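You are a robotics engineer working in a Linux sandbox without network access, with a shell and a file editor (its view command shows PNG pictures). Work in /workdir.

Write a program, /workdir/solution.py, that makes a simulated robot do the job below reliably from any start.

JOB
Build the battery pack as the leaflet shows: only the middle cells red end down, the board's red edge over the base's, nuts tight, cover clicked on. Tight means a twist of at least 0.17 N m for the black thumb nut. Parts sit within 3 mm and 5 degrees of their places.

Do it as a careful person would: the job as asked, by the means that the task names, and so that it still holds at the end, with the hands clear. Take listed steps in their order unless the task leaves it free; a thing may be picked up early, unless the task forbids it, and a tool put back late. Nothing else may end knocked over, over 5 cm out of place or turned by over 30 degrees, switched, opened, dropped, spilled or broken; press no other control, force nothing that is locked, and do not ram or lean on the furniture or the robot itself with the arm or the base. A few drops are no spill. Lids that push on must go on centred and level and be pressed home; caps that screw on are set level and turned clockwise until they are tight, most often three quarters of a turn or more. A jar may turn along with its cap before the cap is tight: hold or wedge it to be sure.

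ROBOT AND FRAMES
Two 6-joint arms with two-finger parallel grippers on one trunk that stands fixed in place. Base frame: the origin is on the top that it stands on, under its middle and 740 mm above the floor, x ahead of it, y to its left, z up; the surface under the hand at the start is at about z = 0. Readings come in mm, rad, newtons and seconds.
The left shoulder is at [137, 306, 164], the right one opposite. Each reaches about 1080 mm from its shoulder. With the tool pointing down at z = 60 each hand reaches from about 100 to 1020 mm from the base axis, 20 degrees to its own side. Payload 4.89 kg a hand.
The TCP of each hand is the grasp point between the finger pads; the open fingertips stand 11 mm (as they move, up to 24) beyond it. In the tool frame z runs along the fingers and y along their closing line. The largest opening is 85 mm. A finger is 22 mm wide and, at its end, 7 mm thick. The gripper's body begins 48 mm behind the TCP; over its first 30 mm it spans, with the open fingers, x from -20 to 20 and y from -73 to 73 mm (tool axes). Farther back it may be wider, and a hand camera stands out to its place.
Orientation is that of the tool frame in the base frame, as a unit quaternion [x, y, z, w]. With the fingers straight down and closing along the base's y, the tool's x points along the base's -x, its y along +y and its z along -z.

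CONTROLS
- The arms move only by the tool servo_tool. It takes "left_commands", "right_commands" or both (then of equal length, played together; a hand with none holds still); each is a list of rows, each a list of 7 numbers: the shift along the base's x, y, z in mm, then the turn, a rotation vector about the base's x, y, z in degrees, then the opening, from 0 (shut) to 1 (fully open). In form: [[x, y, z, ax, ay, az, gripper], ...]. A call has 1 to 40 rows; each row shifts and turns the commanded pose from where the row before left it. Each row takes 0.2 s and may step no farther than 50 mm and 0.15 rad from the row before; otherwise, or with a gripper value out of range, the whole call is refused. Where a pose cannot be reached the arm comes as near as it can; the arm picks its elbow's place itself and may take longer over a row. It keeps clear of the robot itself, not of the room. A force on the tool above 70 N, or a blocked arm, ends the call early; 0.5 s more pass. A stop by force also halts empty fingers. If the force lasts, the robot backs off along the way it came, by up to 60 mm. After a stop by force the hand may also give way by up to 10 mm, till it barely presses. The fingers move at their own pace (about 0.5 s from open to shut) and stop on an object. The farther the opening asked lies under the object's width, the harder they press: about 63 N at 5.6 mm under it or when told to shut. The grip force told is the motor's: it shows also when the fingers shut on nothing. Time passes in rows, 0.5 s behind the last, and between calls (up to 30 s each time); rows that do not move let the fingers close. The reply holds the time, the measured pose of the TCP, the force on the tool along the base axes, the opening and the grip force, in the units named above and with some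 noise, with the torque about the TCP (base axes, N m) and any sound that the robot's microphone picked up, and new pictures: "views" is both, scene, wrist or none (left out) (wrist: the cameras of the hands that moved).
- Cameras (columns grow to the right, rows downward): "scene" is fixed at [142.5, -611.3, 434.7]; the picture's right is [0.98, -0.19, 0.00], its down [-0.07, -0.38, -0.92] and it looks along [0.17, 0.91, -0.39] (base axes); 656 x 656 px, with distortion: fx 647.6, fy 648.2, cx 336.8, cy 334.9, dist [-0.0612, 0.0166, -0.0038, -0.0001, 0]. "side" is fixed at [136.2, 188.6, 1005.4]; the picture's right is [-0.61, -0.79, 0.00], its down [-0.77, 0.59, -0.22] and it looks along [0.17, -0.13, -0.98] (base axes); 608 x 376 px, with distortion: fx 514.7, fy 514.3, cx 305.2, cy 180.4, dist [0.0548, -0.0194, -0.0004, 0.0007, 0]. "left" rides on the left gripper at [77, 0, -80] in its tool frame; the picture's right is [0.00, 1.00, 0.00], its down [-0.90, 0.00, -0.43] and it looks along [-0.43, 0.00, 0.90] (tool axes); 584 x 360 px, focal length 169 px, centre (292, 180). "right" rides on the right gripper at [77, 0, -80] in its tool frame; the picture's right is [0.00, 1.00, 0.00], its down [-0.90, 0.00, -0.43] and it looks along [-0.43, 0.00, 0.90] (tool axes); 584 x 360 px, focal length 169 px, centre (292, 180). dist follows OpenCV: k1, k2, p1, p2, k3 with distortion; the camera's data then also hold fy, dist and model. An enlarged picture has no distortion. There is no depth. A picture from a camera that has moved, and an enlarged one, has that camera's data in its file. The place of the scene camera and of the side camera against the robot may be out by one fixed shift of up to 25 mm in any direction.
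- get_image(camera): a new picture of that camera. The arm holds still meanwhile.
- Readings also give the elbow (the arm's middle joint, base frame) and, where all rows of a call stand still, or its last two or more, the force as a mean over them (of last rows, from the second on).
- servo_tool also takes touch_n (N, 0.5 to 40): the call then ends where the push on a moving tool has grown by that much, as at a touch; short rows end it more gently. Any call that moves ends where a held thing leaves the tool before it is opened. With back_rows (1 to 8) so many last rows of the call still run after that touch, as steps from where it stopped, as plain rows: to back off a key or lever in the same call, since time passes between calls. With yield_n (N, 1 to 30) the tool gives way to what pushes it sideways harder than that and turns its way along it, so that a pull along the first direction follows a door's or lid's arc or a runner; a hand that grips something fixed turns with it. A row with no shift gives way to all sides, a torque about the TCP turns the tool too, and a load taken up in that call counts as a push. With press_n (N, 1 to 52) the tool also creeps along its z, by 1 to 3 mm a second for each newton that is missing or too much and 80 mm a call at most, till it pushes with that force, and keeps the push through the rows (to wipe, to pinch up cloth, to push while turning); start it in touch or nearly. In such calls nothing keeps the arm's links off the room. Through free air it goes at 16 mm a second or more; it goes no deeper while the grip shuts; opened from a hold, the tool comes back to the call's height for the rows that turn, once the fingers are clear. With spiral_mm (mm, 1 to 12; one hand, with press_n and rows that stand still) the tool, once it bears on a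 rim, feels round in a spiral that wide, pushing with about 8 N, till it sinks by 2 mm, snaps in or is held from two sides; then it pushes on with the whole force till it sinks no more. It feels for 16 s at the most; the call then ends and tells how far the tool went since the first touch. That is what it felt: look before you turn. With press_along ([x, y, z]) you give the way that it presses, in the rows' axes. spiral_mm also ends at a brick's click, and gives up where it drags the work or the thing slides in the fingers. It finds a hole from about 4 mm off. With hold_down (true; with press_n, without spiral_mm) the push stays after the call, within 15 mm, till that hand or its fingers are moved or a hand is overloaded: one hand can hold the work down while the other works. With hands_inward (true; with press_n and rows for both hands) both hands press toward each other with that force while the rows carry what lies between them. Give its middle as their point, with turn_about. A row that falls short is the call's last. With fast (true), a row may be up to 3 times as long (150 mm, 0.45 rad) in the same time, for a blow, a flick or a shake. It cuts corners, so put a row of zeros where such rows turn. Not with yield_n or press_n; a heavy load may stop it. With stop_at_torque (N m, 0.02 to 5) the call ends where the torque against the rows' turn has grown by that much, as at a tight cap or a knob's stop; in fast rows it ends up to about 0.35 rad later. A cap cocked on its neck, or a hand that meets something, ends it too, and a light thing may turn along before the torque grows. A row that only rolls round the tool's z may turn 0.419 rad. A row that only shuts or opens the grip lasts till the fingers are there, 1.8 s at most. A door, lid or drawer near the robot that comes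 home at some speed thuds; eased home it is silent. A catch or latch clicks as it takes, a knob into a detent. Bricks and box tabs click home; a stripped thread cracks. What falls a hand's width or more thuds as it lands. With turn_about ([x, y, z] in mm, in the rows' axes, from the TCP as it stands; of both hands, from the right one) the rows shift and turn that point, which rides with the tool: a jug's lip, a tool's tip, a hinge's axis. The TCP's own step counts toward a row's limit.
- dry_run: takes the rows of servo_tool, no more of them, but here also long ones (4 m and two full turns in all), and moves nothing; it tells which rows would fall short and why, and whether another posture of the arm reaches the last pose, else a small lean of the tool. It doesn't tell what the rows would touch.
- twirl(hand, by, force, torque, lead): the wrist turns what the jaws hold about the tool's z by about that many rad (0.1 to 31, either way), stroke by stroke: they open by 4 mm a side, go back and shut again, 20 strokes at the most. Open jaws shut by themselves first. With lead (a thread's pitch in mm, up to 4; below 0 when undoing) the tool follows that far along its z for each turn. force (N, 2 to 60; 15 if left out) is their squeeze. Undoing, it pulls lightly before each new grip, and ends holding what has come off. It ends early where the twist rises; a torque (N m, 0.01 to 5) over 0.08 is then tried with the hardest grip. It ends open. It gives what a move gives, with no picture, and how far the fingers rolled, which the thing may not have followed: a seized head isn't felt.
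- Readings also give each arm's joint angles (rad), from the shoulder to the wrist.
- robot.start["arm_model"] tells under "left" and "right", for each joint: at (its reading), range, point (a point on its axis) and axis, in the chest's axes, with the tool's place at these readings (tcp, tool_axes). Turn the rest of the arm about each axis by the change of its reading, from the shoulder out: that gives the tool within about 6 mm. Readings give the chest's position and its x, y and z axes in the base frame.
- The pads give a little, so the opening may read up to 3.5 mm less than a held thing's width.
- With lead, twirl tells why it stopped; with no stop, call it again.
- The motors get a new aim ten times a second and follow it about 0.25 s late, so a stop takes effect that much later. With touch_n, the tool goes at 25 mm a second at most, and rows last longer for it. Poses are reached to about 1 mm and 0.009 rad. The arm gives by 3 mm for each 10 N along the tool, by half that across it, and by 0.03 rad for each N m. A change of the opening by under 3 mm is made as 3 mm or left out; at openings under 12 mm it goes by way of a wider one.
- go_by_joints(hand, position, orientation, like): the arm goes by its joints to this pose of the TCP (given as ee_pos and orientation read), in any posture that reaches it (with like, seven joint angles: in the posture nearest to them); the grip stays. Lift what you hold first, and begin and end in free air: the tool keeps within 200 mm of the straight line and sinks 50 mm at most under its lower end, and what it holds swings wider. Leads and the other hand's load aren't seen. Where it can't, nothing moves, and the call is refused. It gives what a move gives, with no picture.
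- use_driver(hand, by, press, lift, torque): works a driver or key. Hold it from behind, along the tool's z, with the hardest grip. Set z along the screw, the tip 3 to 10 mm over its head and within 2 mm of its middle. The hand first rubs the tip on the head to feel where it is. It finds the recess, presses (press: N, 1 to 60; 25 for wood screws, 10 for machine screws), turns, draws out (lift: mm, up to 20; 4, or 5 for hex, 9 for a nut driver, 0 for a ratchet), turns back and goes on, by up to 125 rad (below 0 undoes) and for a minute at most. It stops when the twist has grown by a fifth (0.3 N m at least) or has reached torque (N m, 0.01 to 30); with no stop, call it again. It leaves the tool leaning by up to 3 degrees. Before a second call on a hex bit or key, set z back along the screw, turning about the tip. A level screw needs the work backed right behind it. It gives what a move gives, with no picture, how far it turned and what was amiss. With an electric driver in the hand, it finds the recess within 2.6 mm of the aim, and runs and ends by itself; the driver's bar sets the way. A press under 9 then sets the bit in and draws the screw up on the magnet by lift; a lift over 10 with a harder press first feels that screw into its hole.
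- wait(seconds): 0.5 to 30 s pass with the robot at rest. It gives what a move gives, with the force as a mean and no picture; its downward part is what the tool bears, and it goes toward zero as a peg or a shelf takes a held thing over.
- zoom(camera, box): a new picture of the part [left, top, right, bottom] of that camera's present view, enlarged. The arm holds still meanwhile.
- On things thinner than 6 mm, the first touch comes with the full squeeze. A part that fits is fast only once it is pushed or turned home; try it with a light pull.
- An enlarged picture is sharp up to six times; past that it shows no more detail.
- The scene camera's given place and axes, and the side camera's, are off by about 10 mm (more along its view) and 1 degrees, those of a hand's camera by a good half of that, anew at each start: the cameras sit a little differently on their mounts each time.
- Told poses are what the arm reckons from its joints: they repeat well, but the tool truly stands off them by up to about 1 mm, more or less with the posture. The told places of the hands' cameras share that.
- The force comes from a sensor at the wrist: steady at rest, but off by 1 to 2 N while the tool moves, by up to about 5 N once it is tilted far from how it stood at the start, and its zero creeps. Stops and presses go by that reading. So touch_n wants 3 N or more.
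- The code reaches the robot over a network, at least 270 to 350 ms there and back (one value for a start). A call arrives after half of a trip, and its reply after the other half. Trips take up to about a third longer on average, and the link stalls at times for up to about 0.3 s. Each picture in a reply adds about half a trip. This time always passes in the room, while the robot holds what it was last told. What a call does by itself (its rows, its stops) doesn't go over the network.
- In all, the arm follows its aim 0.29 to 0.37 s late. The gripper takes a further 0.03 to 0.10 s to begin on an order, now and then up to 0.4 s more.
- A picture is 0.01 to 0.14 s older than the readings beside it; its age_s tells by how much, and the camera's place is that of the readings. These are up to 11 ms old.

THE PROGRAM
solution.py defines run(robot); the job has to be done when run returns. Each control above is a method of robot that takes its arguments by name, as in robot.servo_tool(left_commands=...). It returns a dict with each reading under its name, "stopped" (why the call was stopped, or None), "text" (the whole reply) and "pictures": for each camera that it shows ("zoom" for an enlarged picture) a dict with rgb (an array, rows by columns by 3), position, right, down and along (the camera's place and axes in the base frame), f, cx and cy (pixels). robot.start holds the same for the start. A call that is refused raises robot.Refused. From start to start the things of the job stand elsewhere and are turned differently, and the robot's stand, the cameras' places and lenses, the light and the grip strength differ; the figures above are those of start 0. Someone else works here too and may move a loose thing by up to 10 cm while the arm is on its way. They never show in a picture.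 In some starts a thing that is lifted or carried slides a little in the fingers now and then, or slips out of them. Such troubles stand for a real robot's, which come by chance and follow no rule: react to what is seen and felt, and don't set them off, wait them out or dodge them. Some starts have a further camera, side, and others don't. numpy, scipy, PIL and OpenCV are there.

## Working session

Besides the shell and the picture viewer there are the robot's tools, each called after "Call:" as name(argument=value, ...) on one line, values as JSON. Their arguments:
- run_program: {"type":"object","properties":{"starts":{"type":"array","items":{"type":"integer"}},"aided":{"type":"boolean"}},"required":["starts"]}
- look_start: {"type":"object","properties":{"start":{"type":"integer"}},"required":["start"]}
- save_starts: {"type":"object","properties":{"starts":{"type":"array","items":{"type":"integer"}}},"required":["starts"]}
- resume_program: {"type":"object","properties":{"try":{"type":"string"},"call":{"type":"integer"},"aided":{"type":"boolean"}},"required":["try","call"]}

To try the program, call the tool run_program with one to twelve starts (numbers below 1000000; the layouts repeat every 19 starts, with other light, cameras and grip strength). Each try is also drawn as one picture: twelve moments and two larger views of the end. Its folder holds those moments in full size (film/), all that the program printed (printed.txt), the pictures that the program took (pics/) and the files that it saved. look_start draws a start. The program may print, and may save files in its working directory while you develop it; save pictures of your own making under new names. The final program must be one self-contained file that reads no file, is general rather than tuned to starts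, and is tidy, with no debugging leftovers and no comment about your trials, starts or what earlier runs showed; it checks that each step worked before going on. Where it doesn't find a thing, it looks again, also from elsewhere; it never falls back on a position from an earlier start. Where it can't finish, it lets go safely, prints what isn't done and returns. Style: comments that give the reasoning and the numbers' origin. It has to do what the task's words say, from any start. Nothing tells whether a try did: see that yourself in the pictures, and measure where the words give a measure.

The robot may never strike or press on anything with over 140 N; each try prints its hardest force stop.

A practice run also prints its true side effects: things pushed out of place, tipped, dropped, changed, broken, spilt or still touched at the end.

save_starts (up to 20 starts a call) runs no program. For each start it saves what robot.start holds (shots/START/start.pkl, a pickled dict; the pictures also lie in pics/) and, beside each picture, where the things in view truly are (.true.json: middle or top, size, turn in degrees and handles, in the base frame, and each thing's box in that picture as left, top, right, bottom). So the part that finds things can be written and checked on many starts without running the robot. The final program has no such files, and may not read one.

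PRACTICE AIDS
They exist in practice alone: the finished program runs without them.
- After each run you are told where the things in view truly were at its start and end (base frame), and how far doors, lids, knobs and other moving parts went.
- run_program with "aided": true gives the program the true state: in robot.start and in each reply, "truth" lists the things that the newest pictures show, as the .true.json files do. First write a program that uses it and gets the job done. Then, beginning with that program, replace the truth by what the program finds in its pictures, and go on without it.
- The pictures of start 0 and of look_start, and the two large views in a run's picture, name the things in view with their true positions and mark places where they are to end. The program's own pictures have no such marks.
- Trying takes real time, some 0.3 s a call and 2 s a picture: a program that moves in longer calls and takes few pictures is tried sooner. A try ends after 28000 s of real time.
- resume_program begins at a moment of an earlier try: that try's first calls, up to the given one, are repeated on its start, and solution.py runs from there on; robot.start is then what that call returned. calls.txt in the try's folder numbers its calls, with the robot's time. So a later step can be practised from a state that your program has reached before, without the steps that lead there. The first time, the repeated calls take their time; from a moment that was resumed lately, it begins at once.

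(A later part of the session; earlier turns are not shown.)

View /workdir/t.png

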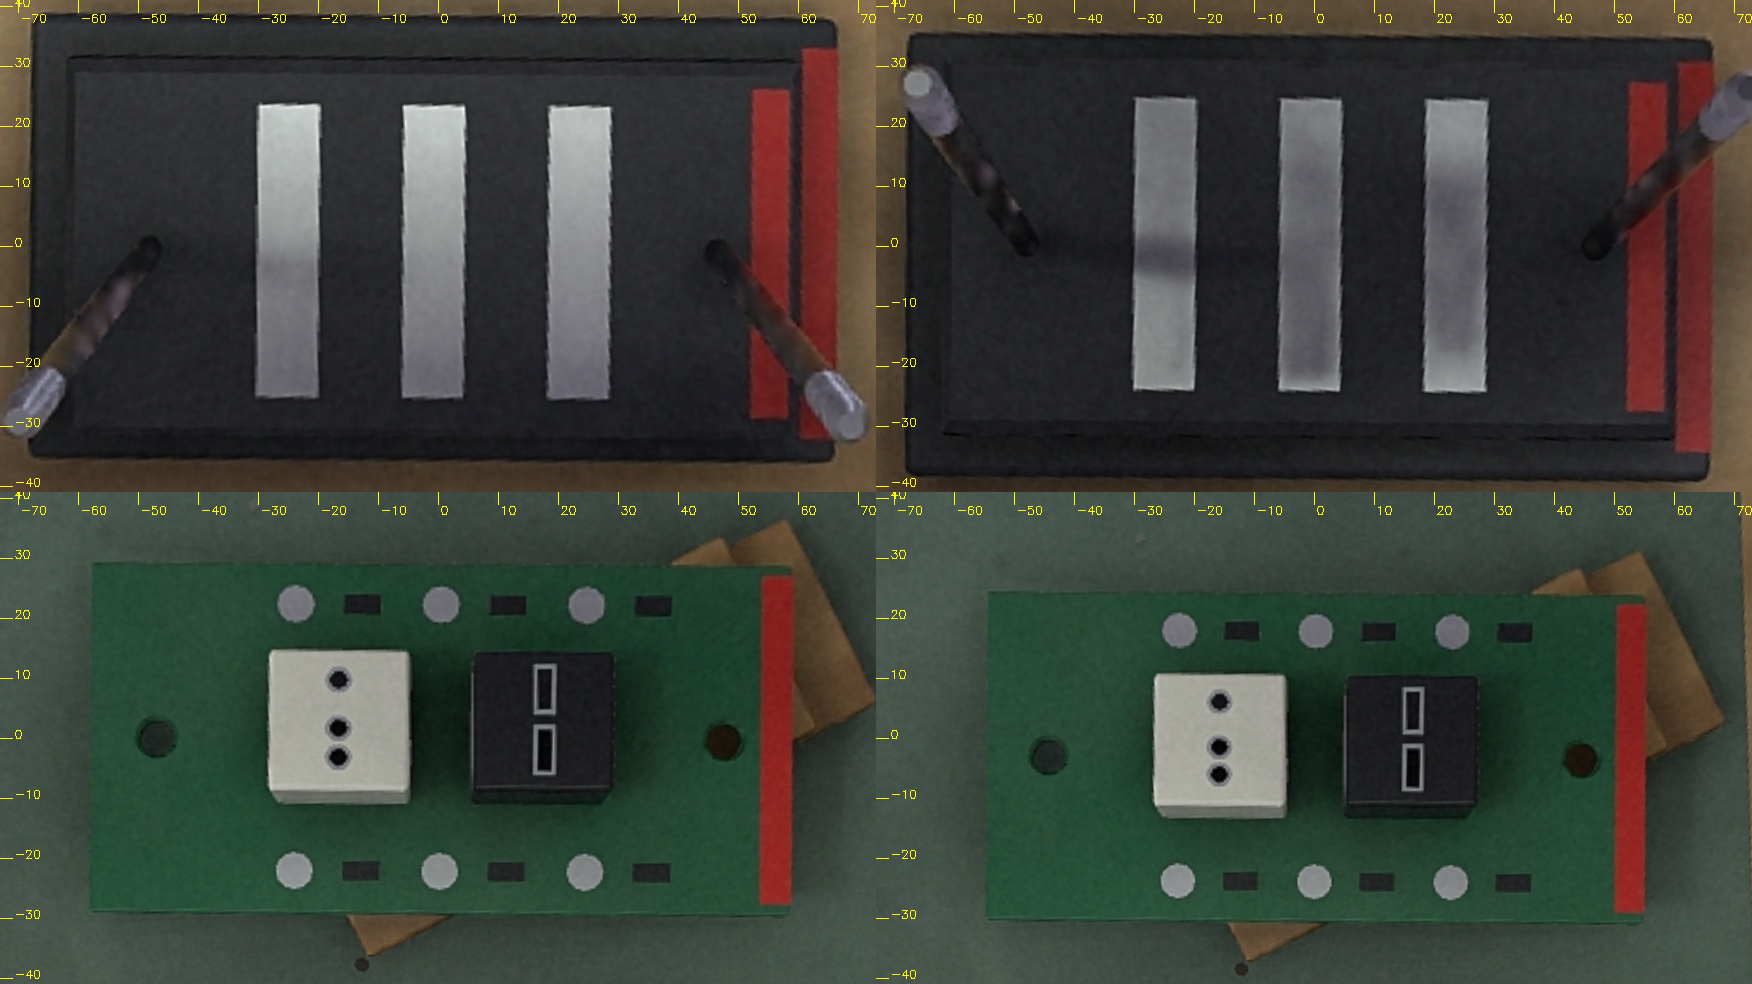

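```bash
cd /workdir && ls -la . src exp runs && cat build.py dev.py mos.py
```

```text
.:
total 11928
drwxr-xr-x  8 agent agent    4096 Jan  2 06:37 .
drwxr-xr-x 22 root  root     4096 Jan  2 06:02 ..
-rw-r--r--  1 agent agent     208 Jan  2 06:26 build.py
-rw-r--r--  1 agent agent     457 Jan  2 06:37 cal008.pkl
-rw-r--r--  1 agent agent    2217 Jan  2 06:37 dev.py
drwxr-xr-x  2 agent agent    4096 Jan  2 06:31 exp
-rw-r--r--  1 agent agent     555 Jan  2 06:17 mos.py
-rw-r--r--  1 agent agent     501 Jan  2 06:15 ov.py
-rw-r--r--  1 agent agent 4974565 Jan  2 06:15 ov_scene.png
-rw-r--r--  1 agent agent 4789873 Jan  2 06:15 ov_side.png
drwxr-xr-x  2 agent agent    4096 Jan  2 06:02 pics
drwxr-xr-x  9 agent agent    4096 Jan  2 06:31 runs
drwxr-xr-x 21 agent agent    4096 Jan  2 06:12 shots
-rw-r--r--  1 agent agent   13063 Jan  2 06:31 solution.py
drwxr-xr-x  2 agent agent    4096 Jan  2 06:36 src
drwxr-xr-x  3 agent agent    4096 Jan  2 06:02 start0
-rw-r--r--  1 agent agent 1662314 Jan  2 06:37 t.png
-rw-r--r--  1 agent agent    1884 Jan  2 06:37 t1.py
-rw-r--r--  1 agent agent  702352 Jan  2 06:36 t2.png

exp:
total 16
drwxr-xr-x 2 agent agent 4096 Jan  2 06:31 .
drwxr-xr-x 8 agent agent 4096 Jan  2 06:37 ..
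-rw-r--r-- 1 agent agent 1481 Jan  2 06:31 collect.py
-rw-r--r-- 1 agent agent 1908 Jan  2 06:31 common.py

runs:
total 36
drwxr-xr-x 9 agent agent 4096 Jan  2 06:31 .
drwxr-xr-x 8 agent agent 4096 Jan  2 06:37 ..
drwxr-xr-x 3 agent agent 4096 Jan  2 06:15 002_start1
drwxr-xr-x 4 agent agent 4096 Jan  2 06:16 003_start0
drwxr-xr-x 4 agent agent 4096 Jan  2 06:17 004_start0
drwxr-xr-x 4 agent agent 4096 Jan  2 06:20 005_start0
drwxr-xr-x 4 agent agent 4096 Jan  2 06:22 006_start0
drwxr-xr-x 4 agent agent 4096 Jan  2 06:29 007_start7
drwxr-xr-x 4 agent agent 4096 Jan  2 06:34 008_start2

src:
total 44
drwxr-xr-x 2 agent agent  4096 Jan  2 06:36 .
drwxr-xr-x 8 agent agent  4096 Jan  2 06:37 ..
-rw-r--r-- 1 agent agent  2253 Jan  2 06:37 a_core.py
-rw-r--r-- 1 agent agent  6422 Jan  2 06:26 b_arm.py
-rw-r--r-- 1 agent agent  1270 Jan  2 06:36 c_pic.py
-rw-r--r-- 1 agent agent 10845 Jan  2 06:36 d_shape.py
-rw-r--r-- 1 agent agent  7083 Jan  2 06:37 e_fit.py
import sys,glob
src=''.join(open(f).read() for f in sorted(glob.glob('/workdir/src/*.py')))
for extra in sys.argv[1:]: src+='\n\n'+open(extra).read()
open('/workdir/solution.py','w').write(src.rstrip()+'\n')
import glob,pickle,sys,numpy as np,cv2
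exec(''.join(open(f).read() for f in sorted(glob.glob('/workdir/src/*.py'))))
from mos import mos
class FakeRobot:
    def __init__(s,start): s.start=start
def load(run):
    d=pickle.load(open(glob.glob(f'/workdir/runs/{run}*/data.pkl')[0],'rb'))
    arms={s:Arm(FakeRobot(d['start']),s) for s in('left','right')}
    pics=[]
    for x in d['data']:
        arms[x['side']].width=x['width'];p=Picture(arms[x['side']],x['pic']);p.tag=x['tag'];p.width=x['width'];p.said=x['pose'];pics.append(p)
    return arms,pics
np.set_printoptions(precision=2,suppress=True,linewidth=170)

def draw(p,items,k=1,others=()):
    im=cv2.resize(p.rgb[...,::-1],None,fx=k,fy=k,interpolation=cv2.INTER_CUBIC)
    for shape,T in items:
        m=EdgeMatch(p,shape,T,0.5,others)
        for u,f,o in zip(p.project(apply(T,m.local)),m.found,m.offsets):
            cv2.circle(im,tuple(int(v) for v in ((u+.5)*k-.5)*8),int(6*k**.5),(0,255,0) if f and abs(o)<1 else (255,0,255),-1,cv2.LINE_AA,3)
    return im
def ortho(p,T,xs,ys,s):
    x,y=np.meshgrid(np.arange(*xs,s),np.arange(*ys,s)[::-1])
    return sample(p.rgb,p.project(apply(T,np.dstack([x,y,0*x]))))[...,::-1].copy()
def dims(P,build,par,prior,rounds=4,reach=(2,1.2,.8,.5),fixed=(),each=False):
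    par=dict(par);T=prior.T
    for rc in reach:
        T,sc=fit(P,build(**par),prior,(max(rc,1),rc),T=T)
        Ts=[fit([p],build(**par),Prior(T,[.3,.3,.1],[.1,.1,.2]),(rc,))[0] if each else T for p in P]
        def cost(par):
            sh=build(**par);c=[]
            for p,t in zip(P,Ts):
                m=EdgeMatch(p,sh,t,rc);s=max(.6,.4*rc*m.px_per_mm)
                c.extend(np.where(m.found,1-1/(1+(m.offsets/s)**2),1))
            return np.mean(c)
        for k in par:
            if k in fixed: continue
            ds=np.linspace(-rc,rc,11);cs=np.array([cost({**par,k:par[k]+d}) for d in ds]);i=int(np.clip(cs.argmin(),2,8))
            a=np.polyfit(ds[i-2:i+3],cs[i-2:i+3],2);par[k]+=np.clip(-a[1]/2/a[0],ds[i-1],ds[i+1]) if a[0]>0 else ds[cs.argmin()]
    T,sc=fit(P,build(**par),prior,(.5,),T=T)
    print({k:round(float(v),2) for k,v in par.items()},'T',T[:3,3],np.degrees(rotvec_of(T)),'score %.2f'%sc)
    return par,T
import cv2,numpy as np,glob,sys
def mos(fs,out='t.png',n=3,sz=(584,360),rot=False):
    ims=[]
    for f in fs:
        i=cv2.imread(f) if isinstance(f,str) else f
        if rot: i=cv2.rotate(i,cv2.ROTATE_180)
        i=cv2.resize(i,sz,interpolation=cv2.INTER_AREA)
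        if isinstance(f,str): cv2.putText(i,f.split('/')[-1][:-4],(3,14),0,0.45,(255,255,0),1)
        ims.append(i)
    while len(ims)%n: ims.append(ims[0]*0)
    cv2.imwrite(out,np.vstack([np.hstack(ims[i:i+n]) for i in range(0,len(ims),n)]))
if __name__=='__main__': mos(sys.argv[1:])
```

```bash
cd /workdir && cat src/a_core.py src/b_arm.py src/c_pic.py
```

```text
"""Builds the battery pack of the leaflet with two arms and their hand cameras.

All lengths are in mm, angles in rad unless they go through radians(), forces in N.
A pose is a 4 x 4 matrix. Sizes of parts and of the gripper were measured in enlarged
pictures from several sides.
"""
import itertools
from math import atan2, ceil, cos, pi, radians, sin

import cv2
import numpy as np
from numpy.linalg import inv, norm
from scipy import ndimage
from scipy.linalg import block_diag
from scipy.optimize import least_squares
from scipy.spatial.transform import Rotation

X, Y, Z = np.eye(3)


class Trouble(Exception):
    """A step did not go as planned; the caller looks again and retries."""


# ---------------------------------------------------------------------------------------
# Poses
# ---------------------------------------------------------------------------------------

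def shift(x=0.0, y=0.0, z=0.0):
    T = np.eye(4)
    T[:3, 3] = x, y, z
    return T


def turn(rotvec):
    T = np.eye(4)
    T[:3, :3] = cv2.Rodrigues(np.array(rotvec, float))[0]
    return T


def frame(x_axis, y_axis, z_axis, origin):
    T = np.eye(4)
    T[:3] = np.column_stack([x_axis, y_axis, z_axis, origin])
    return T


def small_move(v):
    """The pose change for six numbers: a shift, then a rotation vector."""
    return shift(*v[:3]) @ turn(v[3:])


def rotvec_of(T):
    return Rotation.from_matrix(T[:3, :3]).as_rotvec()


def apply(T, points):
    return np.asarray(points) @ T[:3, :3].T + T[:3, 3]


def placed(T, point):
    """T's orientation at another point."""
    return shift(*(np.asarray(point) - T[:3, 3])) @ T


def unit(v):
    return v / np.maximum(norm(v, axis=-1, keepdims=True), 1e-9)


def swing(a, b):
    """The shortest rotation that takes direction a to direction b."""
    axis = np.cross(a, b)
    return turn(unit(axis) * atan2(norm(axis), np.dot(a, b)))


def yaw_of(T):
    return atan2(T[1, 0], T[0, 0])


def apart(A, B):
    """Distance and angle between two poses."""
    return norm(A[:3, 3] - B[:3, 3]), norm(rotvec_of(inv(A) @ B))


def pointing_down(point, yaw=0.0):
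    """Tool pose with the fingers down; at yaw 0 the camera is on the robot's side."""
    return shift(*point) @ turn(Z * yaw) @ turn(Y * pi)


# ---------------------------------------------------------------------------------------
# Arms
# ---------------------------------------------------------------------------------------

JOINTS = [0, 1, 3, 4, 5, 6]      # the third of the seven readings is no real joint
FULL_OPENING = 85.0
ROW_MM, ROW_RAD = 42.0, 0.13     # a little under the 50 mm and 0.15 rad that a row may step


def between(A, B, share, roll):
    """A pose on the straight way from A to B that rolls by `roll` about the tool's z."""
    lean = rotvec_of(swing(A[:3, 2], B[:3, 2]))
    point = A[:3, 3] + share * (B[:3, 3] - A[:3, 3])
    return placed(turn(lean * share) @ A @ turn(Z * roll * share), point)


def roll_between(A, B):
    return yaw_of(inv(swing(A[:3, 2], B[:3, 2]) @ A) @ B)


class Arm:
    """One arm: its kinematics, its last readings and its plain moves."""

    def __init__(self, robot, side):
        self.robot, self.side = robot, side
        self.sign = 1 if side == "left" else -1
        start = robot.start
        model = start["arm_model"][side]
        chest = frame(*start["chest axes"], start["chest position"])
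        self.q_model = np.array(model["at"])[JOINTS]
        self.limits = np.array(model["range"])[JOINTS]
        self.points = apply(chest, np.array(model["point"])[JOINTS])
        self.axes = unit(np.array(model["axis"])[JOINTS] @ chest[:3, :3].T)
        self.tool_model = chest @ frame(*model["tool_axes"], model["tcp"])
        self.read(start)
        self.aim = self.pose                 # the commanded pose, which the rows step from
        self.opening = FULL_OPENING          # the commanded opening
        self.told_mount = inv(self.pose) @ told_pose(start["pictures"][side])
        self.camera_error = np.eye(4)        # true camera pose in the told camera's frame

    def read(self, reply):
        side = self.side
        rotation = Rotation.from_quat(reply[side + "_orientation"]).as_matrix()
        self.pose = frame(*rotation.T, reply[side + "_ee_pos"])
        self.q = np.array(reply[side + "_joint angles"])[JOINTS]
        self.width = reply[side + "_grip_width"]
        self.force = np.array(reply[side + "_wrist_force"])
        self.moment = np.array(reply[side + "_moment"])
        self.stopped, self.text = reply["stopped"], reply["text"]

    def forward(self, q):
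        """Tool pose, joint points and joint axes at the joint angles q."""
        T, points, axes = np.eye(4), [], []
        for point, axis, angle in zip(self.points, self.axes, q - self.q_model):
            points.append(apply(T, point))
            axes.append(T[:3, :3] @ axis)
            step = turn(axis * angle)
            step[:3, 3] = point - step[:3, :3] @ point
            T = T @ step
        return T @ self.tool_model, np.array(points), np.array(axes)

    def inverse(self, T, q):
        """Joint angles for T in the posture of the nearby angles q, or None."""
        for _ in range(12):
            now, points, axes = self.forward(q)
            miss = T[:3, 3] - now[:3, 3]
            twist = cv2.Rodrigues(T[:3, :3] @ now[:3, :3].T)[0].ravel()
            if norm(miss) < 1 and norm(twist) < 0.005:
                margin = np.minimum(q - self.limits[:, 0], self.limits[:, 1] - q)
                # Near a straight elbow or wrist the joints would race.
                bent = q[2] > 0.3 and abs(sin(q[4])) > 0.25
                return q if margin.min() > 0.05 and bent else None
            jacobian = np.vstack([np.cross(axes, now[:3, 3] - points).T, axes.T])
            step = np.linalg.lstsq(jacobian, np.r_[miss, twist], rcond=None)[0]
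            q = q + step * min(1.0, 0.5 / np.abs(step).max())
        return None

    def line(self, A, q, B):
        """Poses and joint angles along the straight way from A to B, or None.

        The wrist cannot go round and round, so the roll may have to go the long way."""
        short = roll_between(A, B)
        lean = norm(rotvec_of(swing(A[:3, 2], B[:3, 2])))
        for roll in (short, short - np.copysign(2 * pi, short)):
            count = max(1, ceil(apart(A, B)[0] / 80), ceil((abs(roll) + lean) / 0.5))
            way, angles = [], q
            for i in range(1, count + 1):
                T = between(A, B, i / count, roll)
                angles = self.inverse(T, angles)
                if angles is None:
                    break
                way.append((T, angles))
            else:
                return way
        return None

    def rows(self, poses, row_mm, row_rad):
        """Rows for servo_tool that lead from the commanded pose through the poses."""
        rows, last = [], self.aim
        for T in poses:
            move, rotvec = T[:3, 3] - last[:3, 3], rotvec_of(T @ inv(last))
            count = max(1, ceil(norm(move) / row_mm), ceil(norm(rotvec) / row_rad))
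            row = [*(move / count), *np.degrees(rotvec / count), self.opening / FULL_OPENING]
            rows += [[float(v) for v in row]] * count
            last = T
        return rows

    def send(self, rows, **options):
        reply = self.robot.servo_tool(**{self.side + "_commands": rows}, views="none", **options)
        self.read(reply)
        for row in rows:
            self.aim = placed(turn(np.radians(row[3:6])) @ self.aim, self.aim[:3, 3] + row[:3])
        distance, angle = apart(self.aim, self.pose)
        if self.stopped or distance > 3 or angle > 0.03:
            self.aim = self.pose
        return reply

    def follow(self, poses, row_mm=ROW_MM, **options):
        """Goes through the poses; tells whether it got to the last one unstopped."""
        rows = self.rows(poses, row_mm, ROW_RAD)
        for first in range(0, len(rows), 40):
            self.send(rows[first:first + 40], **options)
            if self.stopped:
                return False
        distance, angle = apart(self.pose, poses[-1])
        return distance < 3 and angle < 0.03

    def grip(self, opening):
        self.opening = float(np.clip(opening, 0, FULL_OPENING))
        self.send([[0.0] * 6 + [self.opening / FULL_OPENING]])

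    def clear_of_robot(self, poses):
        """Asks the robot whether this way keeps clear of its own body and other arm."""
        rows = self.rows(poses, 1e4, 1.5)
        try:
            reply = self.robot.dry_run(**{self.side + "_commands": rows})
        except self.robot.Refused:
            return False
        return "fall short" not in reply["text"]


# ---------------------------------------------------------------------------------------
# Pictures
# ---------------------------------------------------------------------------------------

def told_pose(picture):
    T = frame(picture["right"], picture["down"], picture["along"], picture["position"])
    T[:3, :3] = Rotation.from_matrix(T[:3, :3]).as_matrix()
    return T


class Picture:
    """A picture of a hand camera, with the camera's pose and the tool's at that moment."""

    def __init__(self, arm, data):
        self.arm, self.rgb = arm, np.asarray(data["rgb"])
        self.smooth = cv2.GaussianBlur(self.rgb.astype(np.float32), (0, 0), 0.8)
        # The told centre counts from the first pixel's corner, arrays from its middle.
        self.f, self.centre = data["f"], np.array([data["cx"], data["cy"]]) - 0.5
        self.told = told_pose(data)
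        self.tool = self.told @ inv(arm.told_mount)
        self.fingers = [solid.moved(self.tool) for solid in [*finger_solids(arm.width), PALM]]

    @property
    def camera(self):
        return self.told @ self.arm.camera_error

    def project(self, points):
        local = apply(inv(self.camera), points)
        return self.f * local[..., :2] / np.maximum(local[..., 2:], 1e-3) + self.centre
```

```bash
cd /workdir && cat src/d_shape.py src/e_fit.py exp/common.py exp/collect.py
```

```text
# ---------------------------------------------------------------------------------------
# Shapes: solids, the edges that they show, and spots of known colour
# ---------------------------------------------------------------------------------------

def spread(low, high, step):
    count = max(1, ceil((high - low) / step))
    return low + (np.arange(count) + 0.5) * (high - low) / count


class Solid:
    """A box, or a cylinder about its z, given by its middle's pose and half its size."""

    def __init__(self, T, half, is_round=False, rounding=0.0):
        self.T, self.half = T, np.array(half, float)
        self.is_round, self.rounding = is_round, rounding

    def moved(self, T):
        return Solid(T @ self.T, self.half, self.is_round, self.rounding)

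    def distance(self, points):
        """Distance of points from the surface, below zero inside."""
        local = (points - self.T[:3, 3]) @ self.T[:3, :3]
        if self.is_round:
            over = np.c_[norm(local[:, :2], axis=1), abs(local[:, 2])] - self.half[1:]
        else:
            over = abs(local) - self.half
        return norm(np.maximum(over, 0), axis=1) + np.minimum(over.max(axis=1), 0)

    def hides(self, points, eye):
        """Which points lie behind the solid, or in it, as seen from the eye."""
        # Shrunk a little, so that it does not hide its own edges and marks.
        half = np.maximum(self.half - 0.15 - 0.35 * self.rounding, 0.05)
        start = (points - self.T[:3, 3]) @ self.T[:3, :3]
        ray = (eye - points) @ self.T[:3, :3]
        ray[abs(ray) < 1e-9] = 1e-9
        a, b = (-half - start) / ray, (half - start) / ray
        enter, leave = np.minimum(a, b), np.maximum(a, b)
        if self.is_round:
            square = (ray[:, :2] ** 2).sum(axis=1)
            nearest = -(start[:, :2] * ray[:, :2]).sum(axis=1) / square
            miss = start[:, :2] + nearest[:, None] * ray[:, :2]
            chord = (half[0] ** 2 - (miss ** 2).sum(axis=1)) / square
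            chord = np.sign(chord) * np.sqrt(abs(chord))
            enter[:, :2], leave[:, :2] = (nearest - chord)[:, None], (nearest + chord)[:, None]
        return np.maximum(enter.max(axis=1), 0) < np.minimum(leave.min(axis=1), 1)

    def skin(self, step):
        """Points on the surface, its edges included, about a step apart."""
        lines = [np.linspace(-h, h, ceil(2 * h / step) + 1) for h in self.half]
        grid = np.array(np.meshgrid(*lines)).reshape(3, -1).T
        grid = grid[(abs(abs(grid) - self.half) < 1e-6).any(axis=1)]
        if self.is_round:
            grid[:, :2] = unit(grid[:, :2]) * abs(grid[:, :2]).max(axis=1, keepdims=True)
        return apply(self.T, grid)


def block(x, y, z, rounding=0.0):
    """A box from its three ranges."""
    ranges = np.sort([x, y, z], axis=1)
    return Solid(shift(*ranges.mean(axis=1)), np.ptp(ranges, axis=1) / 2, False, rounding)


def rod(radius, z, x=0.0, y=0.0):
    return Solid(shift(x, y, np.mean(z)), [radius, radius, abs(z[1] - z[0]) / 2], True)


class Shape:
    """What a part looks like. `step` is the distance between the samples of its edges."""

    def __init__(self, step=3.0):
        self.step, self.solids = step, []
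        # An edge sample: point, tangent and the normals of the two faces that meet there.
        self.edges, self.roundings = np.zeros((0, 4, 3)), np.zeros(0)
        # A sample of a cylinder's side: point on the axis and the axis.
        self.sides, self.radii = np.zeros((0, 2, 3)), np.zeros(0)
        # A spot: point and normal.
        self.spots, self.colours = np.zeros((0, 2, 3)), np.zeros(0, "U8")

    def add_edges(self, points, tangents, first, second, rounding=0.0):
        rows = np.stack(np.broadcast_arrays(points, tangents, first, second), axis=1)
        self.edges = np.r_[self.edges, rows]
        self.roundings = np.r_[self.roundings, np.full(len(rows), rounding)]

    def add_spots(self, points, normals, colour):
        if colour:
            rows = np.stack(np.broadcast_arrays(points, normals), axis=1)
            self.spots = np.r_[self.spots, rows]
            self.colours = np.r_[self.colours, [colour] * len(rows)]

    def uncolour(self, solid, margin=0.7):
        """Drops the spots that something new covers."""
        keep = solid.distance(self.spots[:, 0]) > margin
        self.spots, self.colours = self.spots[keep], self.colours[keep]

    def add_face_spots(self, middle, half, normal, colour):
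        inner = np.maximum(half - 0.5, 0)
        lines = [spread(-h, h, 2 * self.step) for h in inner]
        self.add_spots(middle + np.array(np.meshgrid(*lines)).reshape(3, -1).T, normal, colour)

    def box(self, x, y, z, colour, rounding=0.0):
        solid = block(x, y, z, rounding)
        middle, half, axes = solid.T[:3, 3], solid.half, np.eye(3)
        self.uncolour(solid)
        self.solids.append(solid)
        for i, j, k in ((0, 1, 2), (1, 2, 0), (2, 0, 1)):
            along = spread(rounding - half[i], half[i] - rounding, self.step)[:, None] * axes[i]
            for first, second in itertools.product((axes[j], -axes[j]), (axes[k], -axes[k])):
                corner = middle + (first + second) * (half - rounding)
                self.add_edges(corner + along, axes[i], first, second, rounding)
            for normal in (axes[i], -axes[i]):
                self.add_face_spots(middle + normal * half, (half - rounding) * (1 - axes[i]), normal, colour)
        return self

    def circle(self, radius, step):
        angles = spread(0, 2 * pi, min(step / radius, 0.6))
        return np.c_[np.cos(angles), np.sin(angles), 0 * angles]

    def cylinder(self, radius, z, colour, x=0.0, y=0.0, rims=(-1, 1)):
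        solid = rod(radius, z, x, y)
        self.uncolour(solid)
        self.solids.append(solid)
        outward = self.circle(radius, self.step)
        for end in rims:
            middle = np.array([x, y, z[end > 0]])
            self.add_edges(middle + radius * outward, np.cross(Z, outward), outward, end * Z)
            self.add_spots(middle + 0.75 * radius * outward[::2], end * Z, colour)
        axis = np.array([[[x, y, height], Z] for height in spread(*z, self.step)])
        self.sides = np.r_[self.sides, axis]
        self.radii = np.r_[self.radii, np.full(len(axis), radius)]
        for height in spread(*z, 3 * self.step):
            self.add_spots([x, y, height] + radius * outward[::2], outward[::2], colour)
        return self

    def disc(self, radius, x, y, z, colour, up=1):
        """A round mark or hole on a face that looks up or down."""
        self.uncolour(rod(radius, (z - 0.1, z + 0.1), x, y))
        outward = self.circle(radius, self.step)
        self.add_edges([x, y, z] + radius * outward, np.cross(Z, outward), up * Z, up * Z)
        self.add_spots([x, y, z] + 0.5 * radius * outward[::3], up * Z, colour)
        return self

    def patch(self, x, y, z, normal, colour):
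        """A rectangular mark on a face; its range along the normal has no length."""
        solid = block(x, y, z)
        middle, half = solid.T[:3, 3], solid.half
        self.uncolour(solid)
        flat = [axis for axis in np.eye(3) if axis @ normal == 0]
        for along, across in (flat, flat[::-1]):
            steps = spread(-half @ along, half @ along, self.step)[:, None] * along
            for side in (-1, 1):
                self.add_edges(middle + side * across * half + steps, along, normal, normal)
        self.add_face_spots(middle, half, normal, colour)
        return self

    def add(self, other, T):
        """Takes in another shape at the pose T."""
        def moved(rows):
            rows = rows @ T[:3, :3].T
            rows[:, 0] += T[:3, 3]
            return rows
        self.solids += [solid.moved(T) for solid in other.solids]
        self.edges = np.r_[self.edges, moved(other.edges)]
        self.sides = np.r_[self.sides, moved(other.sides)]
        self.spots = np.r_[self.spots, moved(other.spots)]
        self.roundings = np.r_[self.roundings, other.roundings]
        self.radii = np.r_[self.radii, other.radii]
        self.colours = np.r_[self.colours, other.colours]
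        return self

    def outline(self, eye):
        """Points and tangents of the edges that face an eye given in the shape's frame."""
        points, tangents, first, second = self.edges.transpose(1, 0, 2)
        view = unit(eye - points)
        a, b = (first * view).sum(axis=1), (second * view).sum(axis=1)
        crease = np.minimum(a, b) > 0
        # A rounded edge shows only as a silhouette, where the view grazes the rounding.
        shows = (np.maximum(a, b) > 0.15) & ~(crease & (self.roundings > 0) & (np.minimum(a, b) > 0.1))
        grazed = unit(first * abs(b)[:, None] + second * abs(a)[:, None])
        points = points + self.roundings[:, None] * grazed
        centres, axes = self.sides.transpose(1, 0, 2)
        toward = eye - centres - axes * ((eye - centres) * axes).sum(axis=1, keepdims=True)
        near = self.radii / np.maximum(norm(toward, axis=1), 1e-6)
        outside = near < 0.6
        ahead = unit(toward) * (self.radii * near)[:, None]
        aside = np.cross(axes, unit(toward)) * (self.radii * np.sqrt(abs(1 - near ** 2)))[:, None]
        return (np.r_[points[shows], (centres + ahead + aside)[outside], (centres + ahead - aside)[outside]],
                np.r_[tangents[shows], axes[outside], axes[outside]])


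def fingertip(opening):
    """How far the fingertips stand beyond the TCP. They swing on links of 57 mm, which
    gives the stated 11 mm when open and about 24 mm when nearly shut."""
    return (57.15 ** 2 - (opening / 2 - 5) ** 2) ** 0.5 - 32.5


def link(a, b, half_width, half_thickness):
    """A box between two (y, z) points of the tool frame."""
    a, b = np.r_[0, a], np.r_[0, b]
    along = unit(b - a)
    return Solid(frame(X, np.cross(along, X), along, (a + b) / 2),
                 [half_width, half_thickness, norm(b - a) / 2 + half_thickness])


def finger_solids(opening):
    """The pads, their backing and the links, in the tool frame."""
    tip, inner, solids = fingertip(opening), opening / 2, []
    for s in (-1, 1):
        solids += [block((-11, 11), (s * inner, s * (inner + 7)), (tip - 38, tip)),
                   block((-8, 8), (s * (inner + 7), s * (inner + 13.5)), (tip - 38, tip - 6.5)),
                   link((s * (inner + 8), tip - 45), (s * (inner + 26), tip - 51), 14, 7),
                   link((s * (inner + 26), tip - 51), (s * (56 + opening / 8), tip - 88 - opening / 7), 14, 8),
                   link((s * (inner + 8), tip - 45), (s * 13, -78), 19, 6.5)]
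    return solids


PALM = block((-20, 20), (-40, 40), (-105, -48))
HAND_BODY = [PALM, rod(39, (-200, -98)), block((-57, -28), (-19, 19), (-117, -70)),
             block((66, 103), (-14, 14), (-112, -74)), block((35, 75), (-6, 6), (-124, -92))]


# ---------------------------------------------------------------------------------------
# Fitting a shape to the edges in pictures
# ---------------------------------------------------------------------------------------

def in_sight(picture, points, solids):
    """Which points (base frame) lie in the picture and behind none of the solids."""
    pixels = picture.project(points)
    seen = ((pixels > 2) & (pixels < np.array(picture.rgb.shape[1::-1]) - 3)).all(axis=1)
    eye = picture.camera[:3, 3]
    for solid in [*solids, *picture.fingers]:
        if seen.any():
            seen[seen] = ~solid.hides(points[seen], eye)
    return seen


def sample(image, pixels):
    pixels = np.asarray(pixels, np.float32)
    return cv2.remap(image, pixels[..., 0], pixels[..., 1], cv2.INTER_LINEAR, borderMode=cv2.BORDER_REPLICATE)


class EdgeMatch:
    """For each edge sample in sight, the nearest good edge that the picture has there."""

    def __init__(self, picture, shape, T, reach_mm, others=()):
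        self.picture = picture
        eye = picture.camera[:3, 3]
        local, tangents = shape.outline(apply(inv(T), eye))
        points = apply(T, local)
        pixels = picture.project(points)
        along = picture.project(apply(T, local + 0.1 * tangents)) - pixels
        self.px_per_mm = picture.f / norm(T[:3, 3] - eye)
        seen = in_sight(picture, points, [*(s.moved(T) for s in shape.solids), *others])
        seen &= norm(along, axis=1) > 0.025 * self.px_per_mm      # not seen end on
        self.local, pixels, along = local[seen], pixels[seen], unit(along[seen])
        self.across = along[:, ::-1] * [1, -1]
        self.found, self.offsets = np.zeros(len(pixels), bool), np.zeros(len(pixels))
        if len(pixels):
            self.search(pixels, along, max(2.5, reach_mm * self.px_per_mm))
        self.targets = (pixels * self.across).sum(axis=1) + self.offsets

    def search(self, pixels, along, reach):
        steps = np.arange(-ceil(reach) - 2, ceil(reach) + 2.1, 0.5)
        lines = pixels[:, None] + steps[:, None] * self.across[:, None]
        profile = sum(sample(self.picture.smooth, lines + side * along[:, None]) for side in (-1.5, 0, 1.5)) / 3
        slope = norm(profile[:, 2:] - profile[:, :-2], axis=2)
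        before, here, after, steps = slope[:, :-2], slope[:, 1:-1], slope[:, 2:], steps[2:-2]
        # Grain alone makes slopes of about one grey level a pixel.
        peaks = (here >= before) & (here > after) & (here > 2.5)
        merit = peaks * np.sqrt(here) * np.exp(-(steps / reach) ** 2)
        best = (np.arange(len(pixels)), merit.argmax(axis=1))
        bend = np.minimum(before[best] - 2 * here[best] + after[best], -1e-6)
        self.found = peaks[best]
        self.offsets = np.where(self.found, steps[best[1]] + 0.25 * (before[best] - after[best]) / bend, 0)

    def misses(self, T):
        """Misses in pixels at the pose T, the points, and each miss's gradient by its point."""
        points, camera = apply(T, self.local), self.picture.camera
        miss = (self.picture.project(points) * self.across).sum(axis=1) - self.targets
        seen = apply(inv(camera), points)
        depth = seen[:, 2:]
        gradient = np.c_[self.across, -(self.across * seen[:, :2] / depth).sum(axis=1)] * self.picture.f / depth
        return miss, points, gradient @ camera[:3, :3].T

    def weights(self, miss, reach_mm):
        scale = max(0.5, 0.3 * reach_mm * self.px_per_mm)
        return self.found / (1 + (miss / scale) ** 2) / scale


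def by_twist(points, gradient, origin):
    return np.c_[gradient, np.cross(points - origin, gradient)]


def nudged(T, twist):
    """T shifted and turned about its own origin, along the base's axes."""
    return placed(turn(twist[3:]) @ T, T[:3, 3] + twist[:3])


class Prior:
    """What is known of a pose beforehand: how far it may shift and turn along given axes."""

    def __init__(self, T, shifts, degrees, axes=np.eye(4)):
        self.T = T
        self.matrix = np.kron(np.eye(2), axes[:3, :3].T) / np.r_[shifts, np.radians(degrees)][:, None]

    def miss(self, T):
        return self.matrix @ np.r_[T[:3, 3] - self.T[:3, 3], rotvec_of(T @ inv(self.T))]


def fit(pictures, shape, prior, reaches=(3, 1.5, 0.8, 0.5), others=(), T=None):
    """The pose at which the shape's edges lie on the pictures', and the share that do."""
    T = prior.T if T is None else T
    for reach in reaches:
        matches = [EdgeMatch(picture, shape, T, reach, others) for picture in pictures]
        for _ in range(3):
            rows, misses, hits = [prior.matrix], [prior.miss(T)], []
            for match in matches:
                miss, points, gradient = match.misses(T)
                weights = match.weights(miss, reach)
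                rows.append(by_twist(points, gradient, T[:3, 3]) * weights[:, None])
                misses.append(miss * weights)
                hits.extend(match.found & (abs(miss) < max(0.9, 0.25 * match.px_per_mm)))
            rows = np.vstack(rows)
            T = nudged(T, -np.linalg.solve(rows.T @ rows, rows.T @ np.concatenate(misses)))
    return T, np.sum(hits) / max(len(hits), 12)


def calibrate(arm, pictures, shape, poses):
    """Finds how the hand camera truly sits, from pictures of one part that lies on the table.

    `poses` are the part's poses as fitted in each picture alone. They disagree as the
    hand turns, and the right camera pose makes them one. Returns the share of edges hit."""
    probes = np.array([[50, 30, 10], [-50, 30, 10], [-50, -30, 10], [50, -30, 10]])
    seen = [apply(inv(p.camera) @ T, probes) for p, T in zip(pictures, poses)]

    def disagreement(v):
        part = apply(shift(v[6], v[7]) @ turn(Z * v[8]), probes)
        return np.r_[np.ravel([apply(p.told @ small_move(v[:6]), s) - part for p, s in zip(pictures, seen)]),
                     v[3:6] / 0.01]

    v = least_squares(disagreement, np.r_[np.zeros(6), poses[0][:2, 3], yaw_of(poses[0])], loss="soft_l1").x
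    arm.camera_error, T = small_move(v[:6]), shift(v[6], v[7]) @ turn(Z * v[8])
    on_table = Prior(T, [10, 10, 0.01], [0.05, 0.05, 10])
    as_told = Prior(np.eye(4), [6, 6, 6], [0.6, 0.6, 0.6])
    for reach in (2, 1.2, 0.8, 0.5, 0.5):
        rows = [block_diag(on_table.matrix, as_told.matrix)]
        misses, hits = [on_table.miss(T), as_told.miss(arm.camera_error)], []
        for picture in pictures:
            match, camera = EdgeMatch(picture, shape, T, reach), picture.camera
            miss, points, gradient = match.misses(T)
            weights = match.weights(miss, reach)
            by_camera = -by_twist(points, gradient, camera[:3, 3]) @ np.kron(np.eye(2), camera[:3, :3])
            rows.append(np.c_[by_twist(points, gradient, T[:3, 3]), by_camera] * weights[:, None])
            misses.append(miss * weights)
            hits.extend(match.found & (abs(miss) < 0.9))
        step = -np.linalg.lstsq(np.vstack(rows), np.concatenate(misses), rcond=None)[0]
        T, arm.camera_error = nudged(T, step[:6]), arm.camera_error @ small_move(step[6:])
    return np.mean(hits)


import pickle
class Exp:
    def __init__(s,robot):
        s.robot=robot; s.arms={k:Arm(robot,k) for k in ('left','right')}; s.data=[]; s.truth={}
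        s.note(robot.start)
    def note(s,r):
        t=r.get('truth') or []
        for x in (t['things'] if isinstance(t,dict) else t): s.truth[(x['name'],tuple(x['centre']))]=x
    def go(s,a,*Ts):
        way=[];q=a.q;A=a.aim
        for T in Ts:
            w=a.line(A,q,T)
            if w is None: print('no ik',a.side,T[:3,3].round()); return False
            way+=w;A,q=w[-1]
        if not a.clear_of_robot([w[0] for w in way]):
            print('cannot',a.side,T[:3,3].round()); return False
        ok=a.follow([w[0] for w in way])
        if not ok: print('failed',a.stopped,apart(a.pose,T),[l for l in a.text.split('\n') if 'short' in l or 'lean' in l])
        return ok
    def round(s,a,az,r,z=400):
        az=radians(az)*-a.sign
        return pointing_down([60+r*cos(az),a.sign*420+r*sin(az),z],az)
    def park(s,a):
        return s.go(a,placed(a.aim,[*a.aim[:2,3],max(330,a.aim[2,3])]),s.round(a,40,400),s.round(a,80,310),s.round(a,115,310),s.round(a,150,400))
    def unpark(s,a):
        return s.go(a,s.round(a,115,310),s.round(a,80,310),s.round(a,40,400))
    def shot(s,a,tag,box):
        r=s.robot.zoom(camera=a.side,box=box); s.note(r)
        s.data.append(dict(tag=tag,side=a.side,pic=r['pictures']['zoom'],pose=a.pose,width=a.width))
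    def at(s,a,tag,p,k):
        l=apply(inv(a.pose@a.told_mount),p);u,v=169.4*l[:2]/l[2]+[292,180]
        w,h=round(292/k),round(180/k);u=int(np.clip(u,w,584-w));v=int(np.clip(v,h,360-h))
        s.shot(a,tag,[u-w,v-h,u+w,v+h])
    def view(s,cam,yaw,lean=0):
        T=pointing_down([0,0,0],yaw)@turn(Y*lean)
        return placed(T,np.array(cam)-T[:3,:3]@[77,0,-80])
    def save(s):
        pickle.dump(dict(data=s.data,start=dict(s.robot.start),truth=s.truth),open('data.pkl','wb'))
def run(robot):
    e=Exp(robot);L,R=e.arms['left'],e.arms['right']
    print(e.park(L))
    def around(a,tag,p,h,k,yaws=(0,90,180,-90),off=50):
        for y in yaws:
            y=radians(y)
            T=e.view([p[0]-off*cos(y),p[1]-off*sin(y),h],y)
            if e.go(a,placed(a.aim,[*a.aim[:2,3],190]),placed(T,[*T[:2,3],190]),T): e.at(a,tag,p,k)
    e.go(R,pointing_down([400,0,300]))
    around(R,'holder',[321,293,18],250,3.3,(0,90,170,-90),60)
    around(R,'base',[149,152,20],250,2.8,(0,90,170,-90),60)
    around(R,'base',[149,152,40],220,2.4,(0,90,180),110)
    around(R,'board',[433,-106,20],200,2.8,(0,90,170,-90),50)
    around(R,'board',[433,-106,20],170,2.8,(0,90),110)
    around(R,'nut',[318,80,10],170,6,(0,90,180),70)
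    around(R,'module',[241,85,7],160,6,(0,90,180,-90),50)
    around(R,'fuse',[174,-80,3],160,6,(90,180,-90),50)
    around(R,'spacer',[191,30,15],160,6,(0,180),60)
    around(R,'cells',[303,-110,50],220,2.5,(0,90,180),60)
    around(R,'cell',[91,-113,35],190,3,(180,-120),90)
    T=pointing_down([318-30,80,100],0)@turn(Y*radians(50))
    e.go(R,placed(R.aim,[*R.aim[:2,3],250]))
    print(e.park(R),e.unpark(L))
    around(L,'holder',[321,293,18],250,3.3,(0,-90,-170,90),60)
    around(L,'base',[149,152,20],250,2.8,(0,-90,-170,90),60)
    for cam,y in(([330,330,330],0),([450,180,330],90),([450,480,330],-90),([560,330,330],180),([450,330,330],0)):
        if e.go(L,e.view(cam,radians(y))): e.at(L,'cover',[460,330,80],1.8)
    e.save()
```

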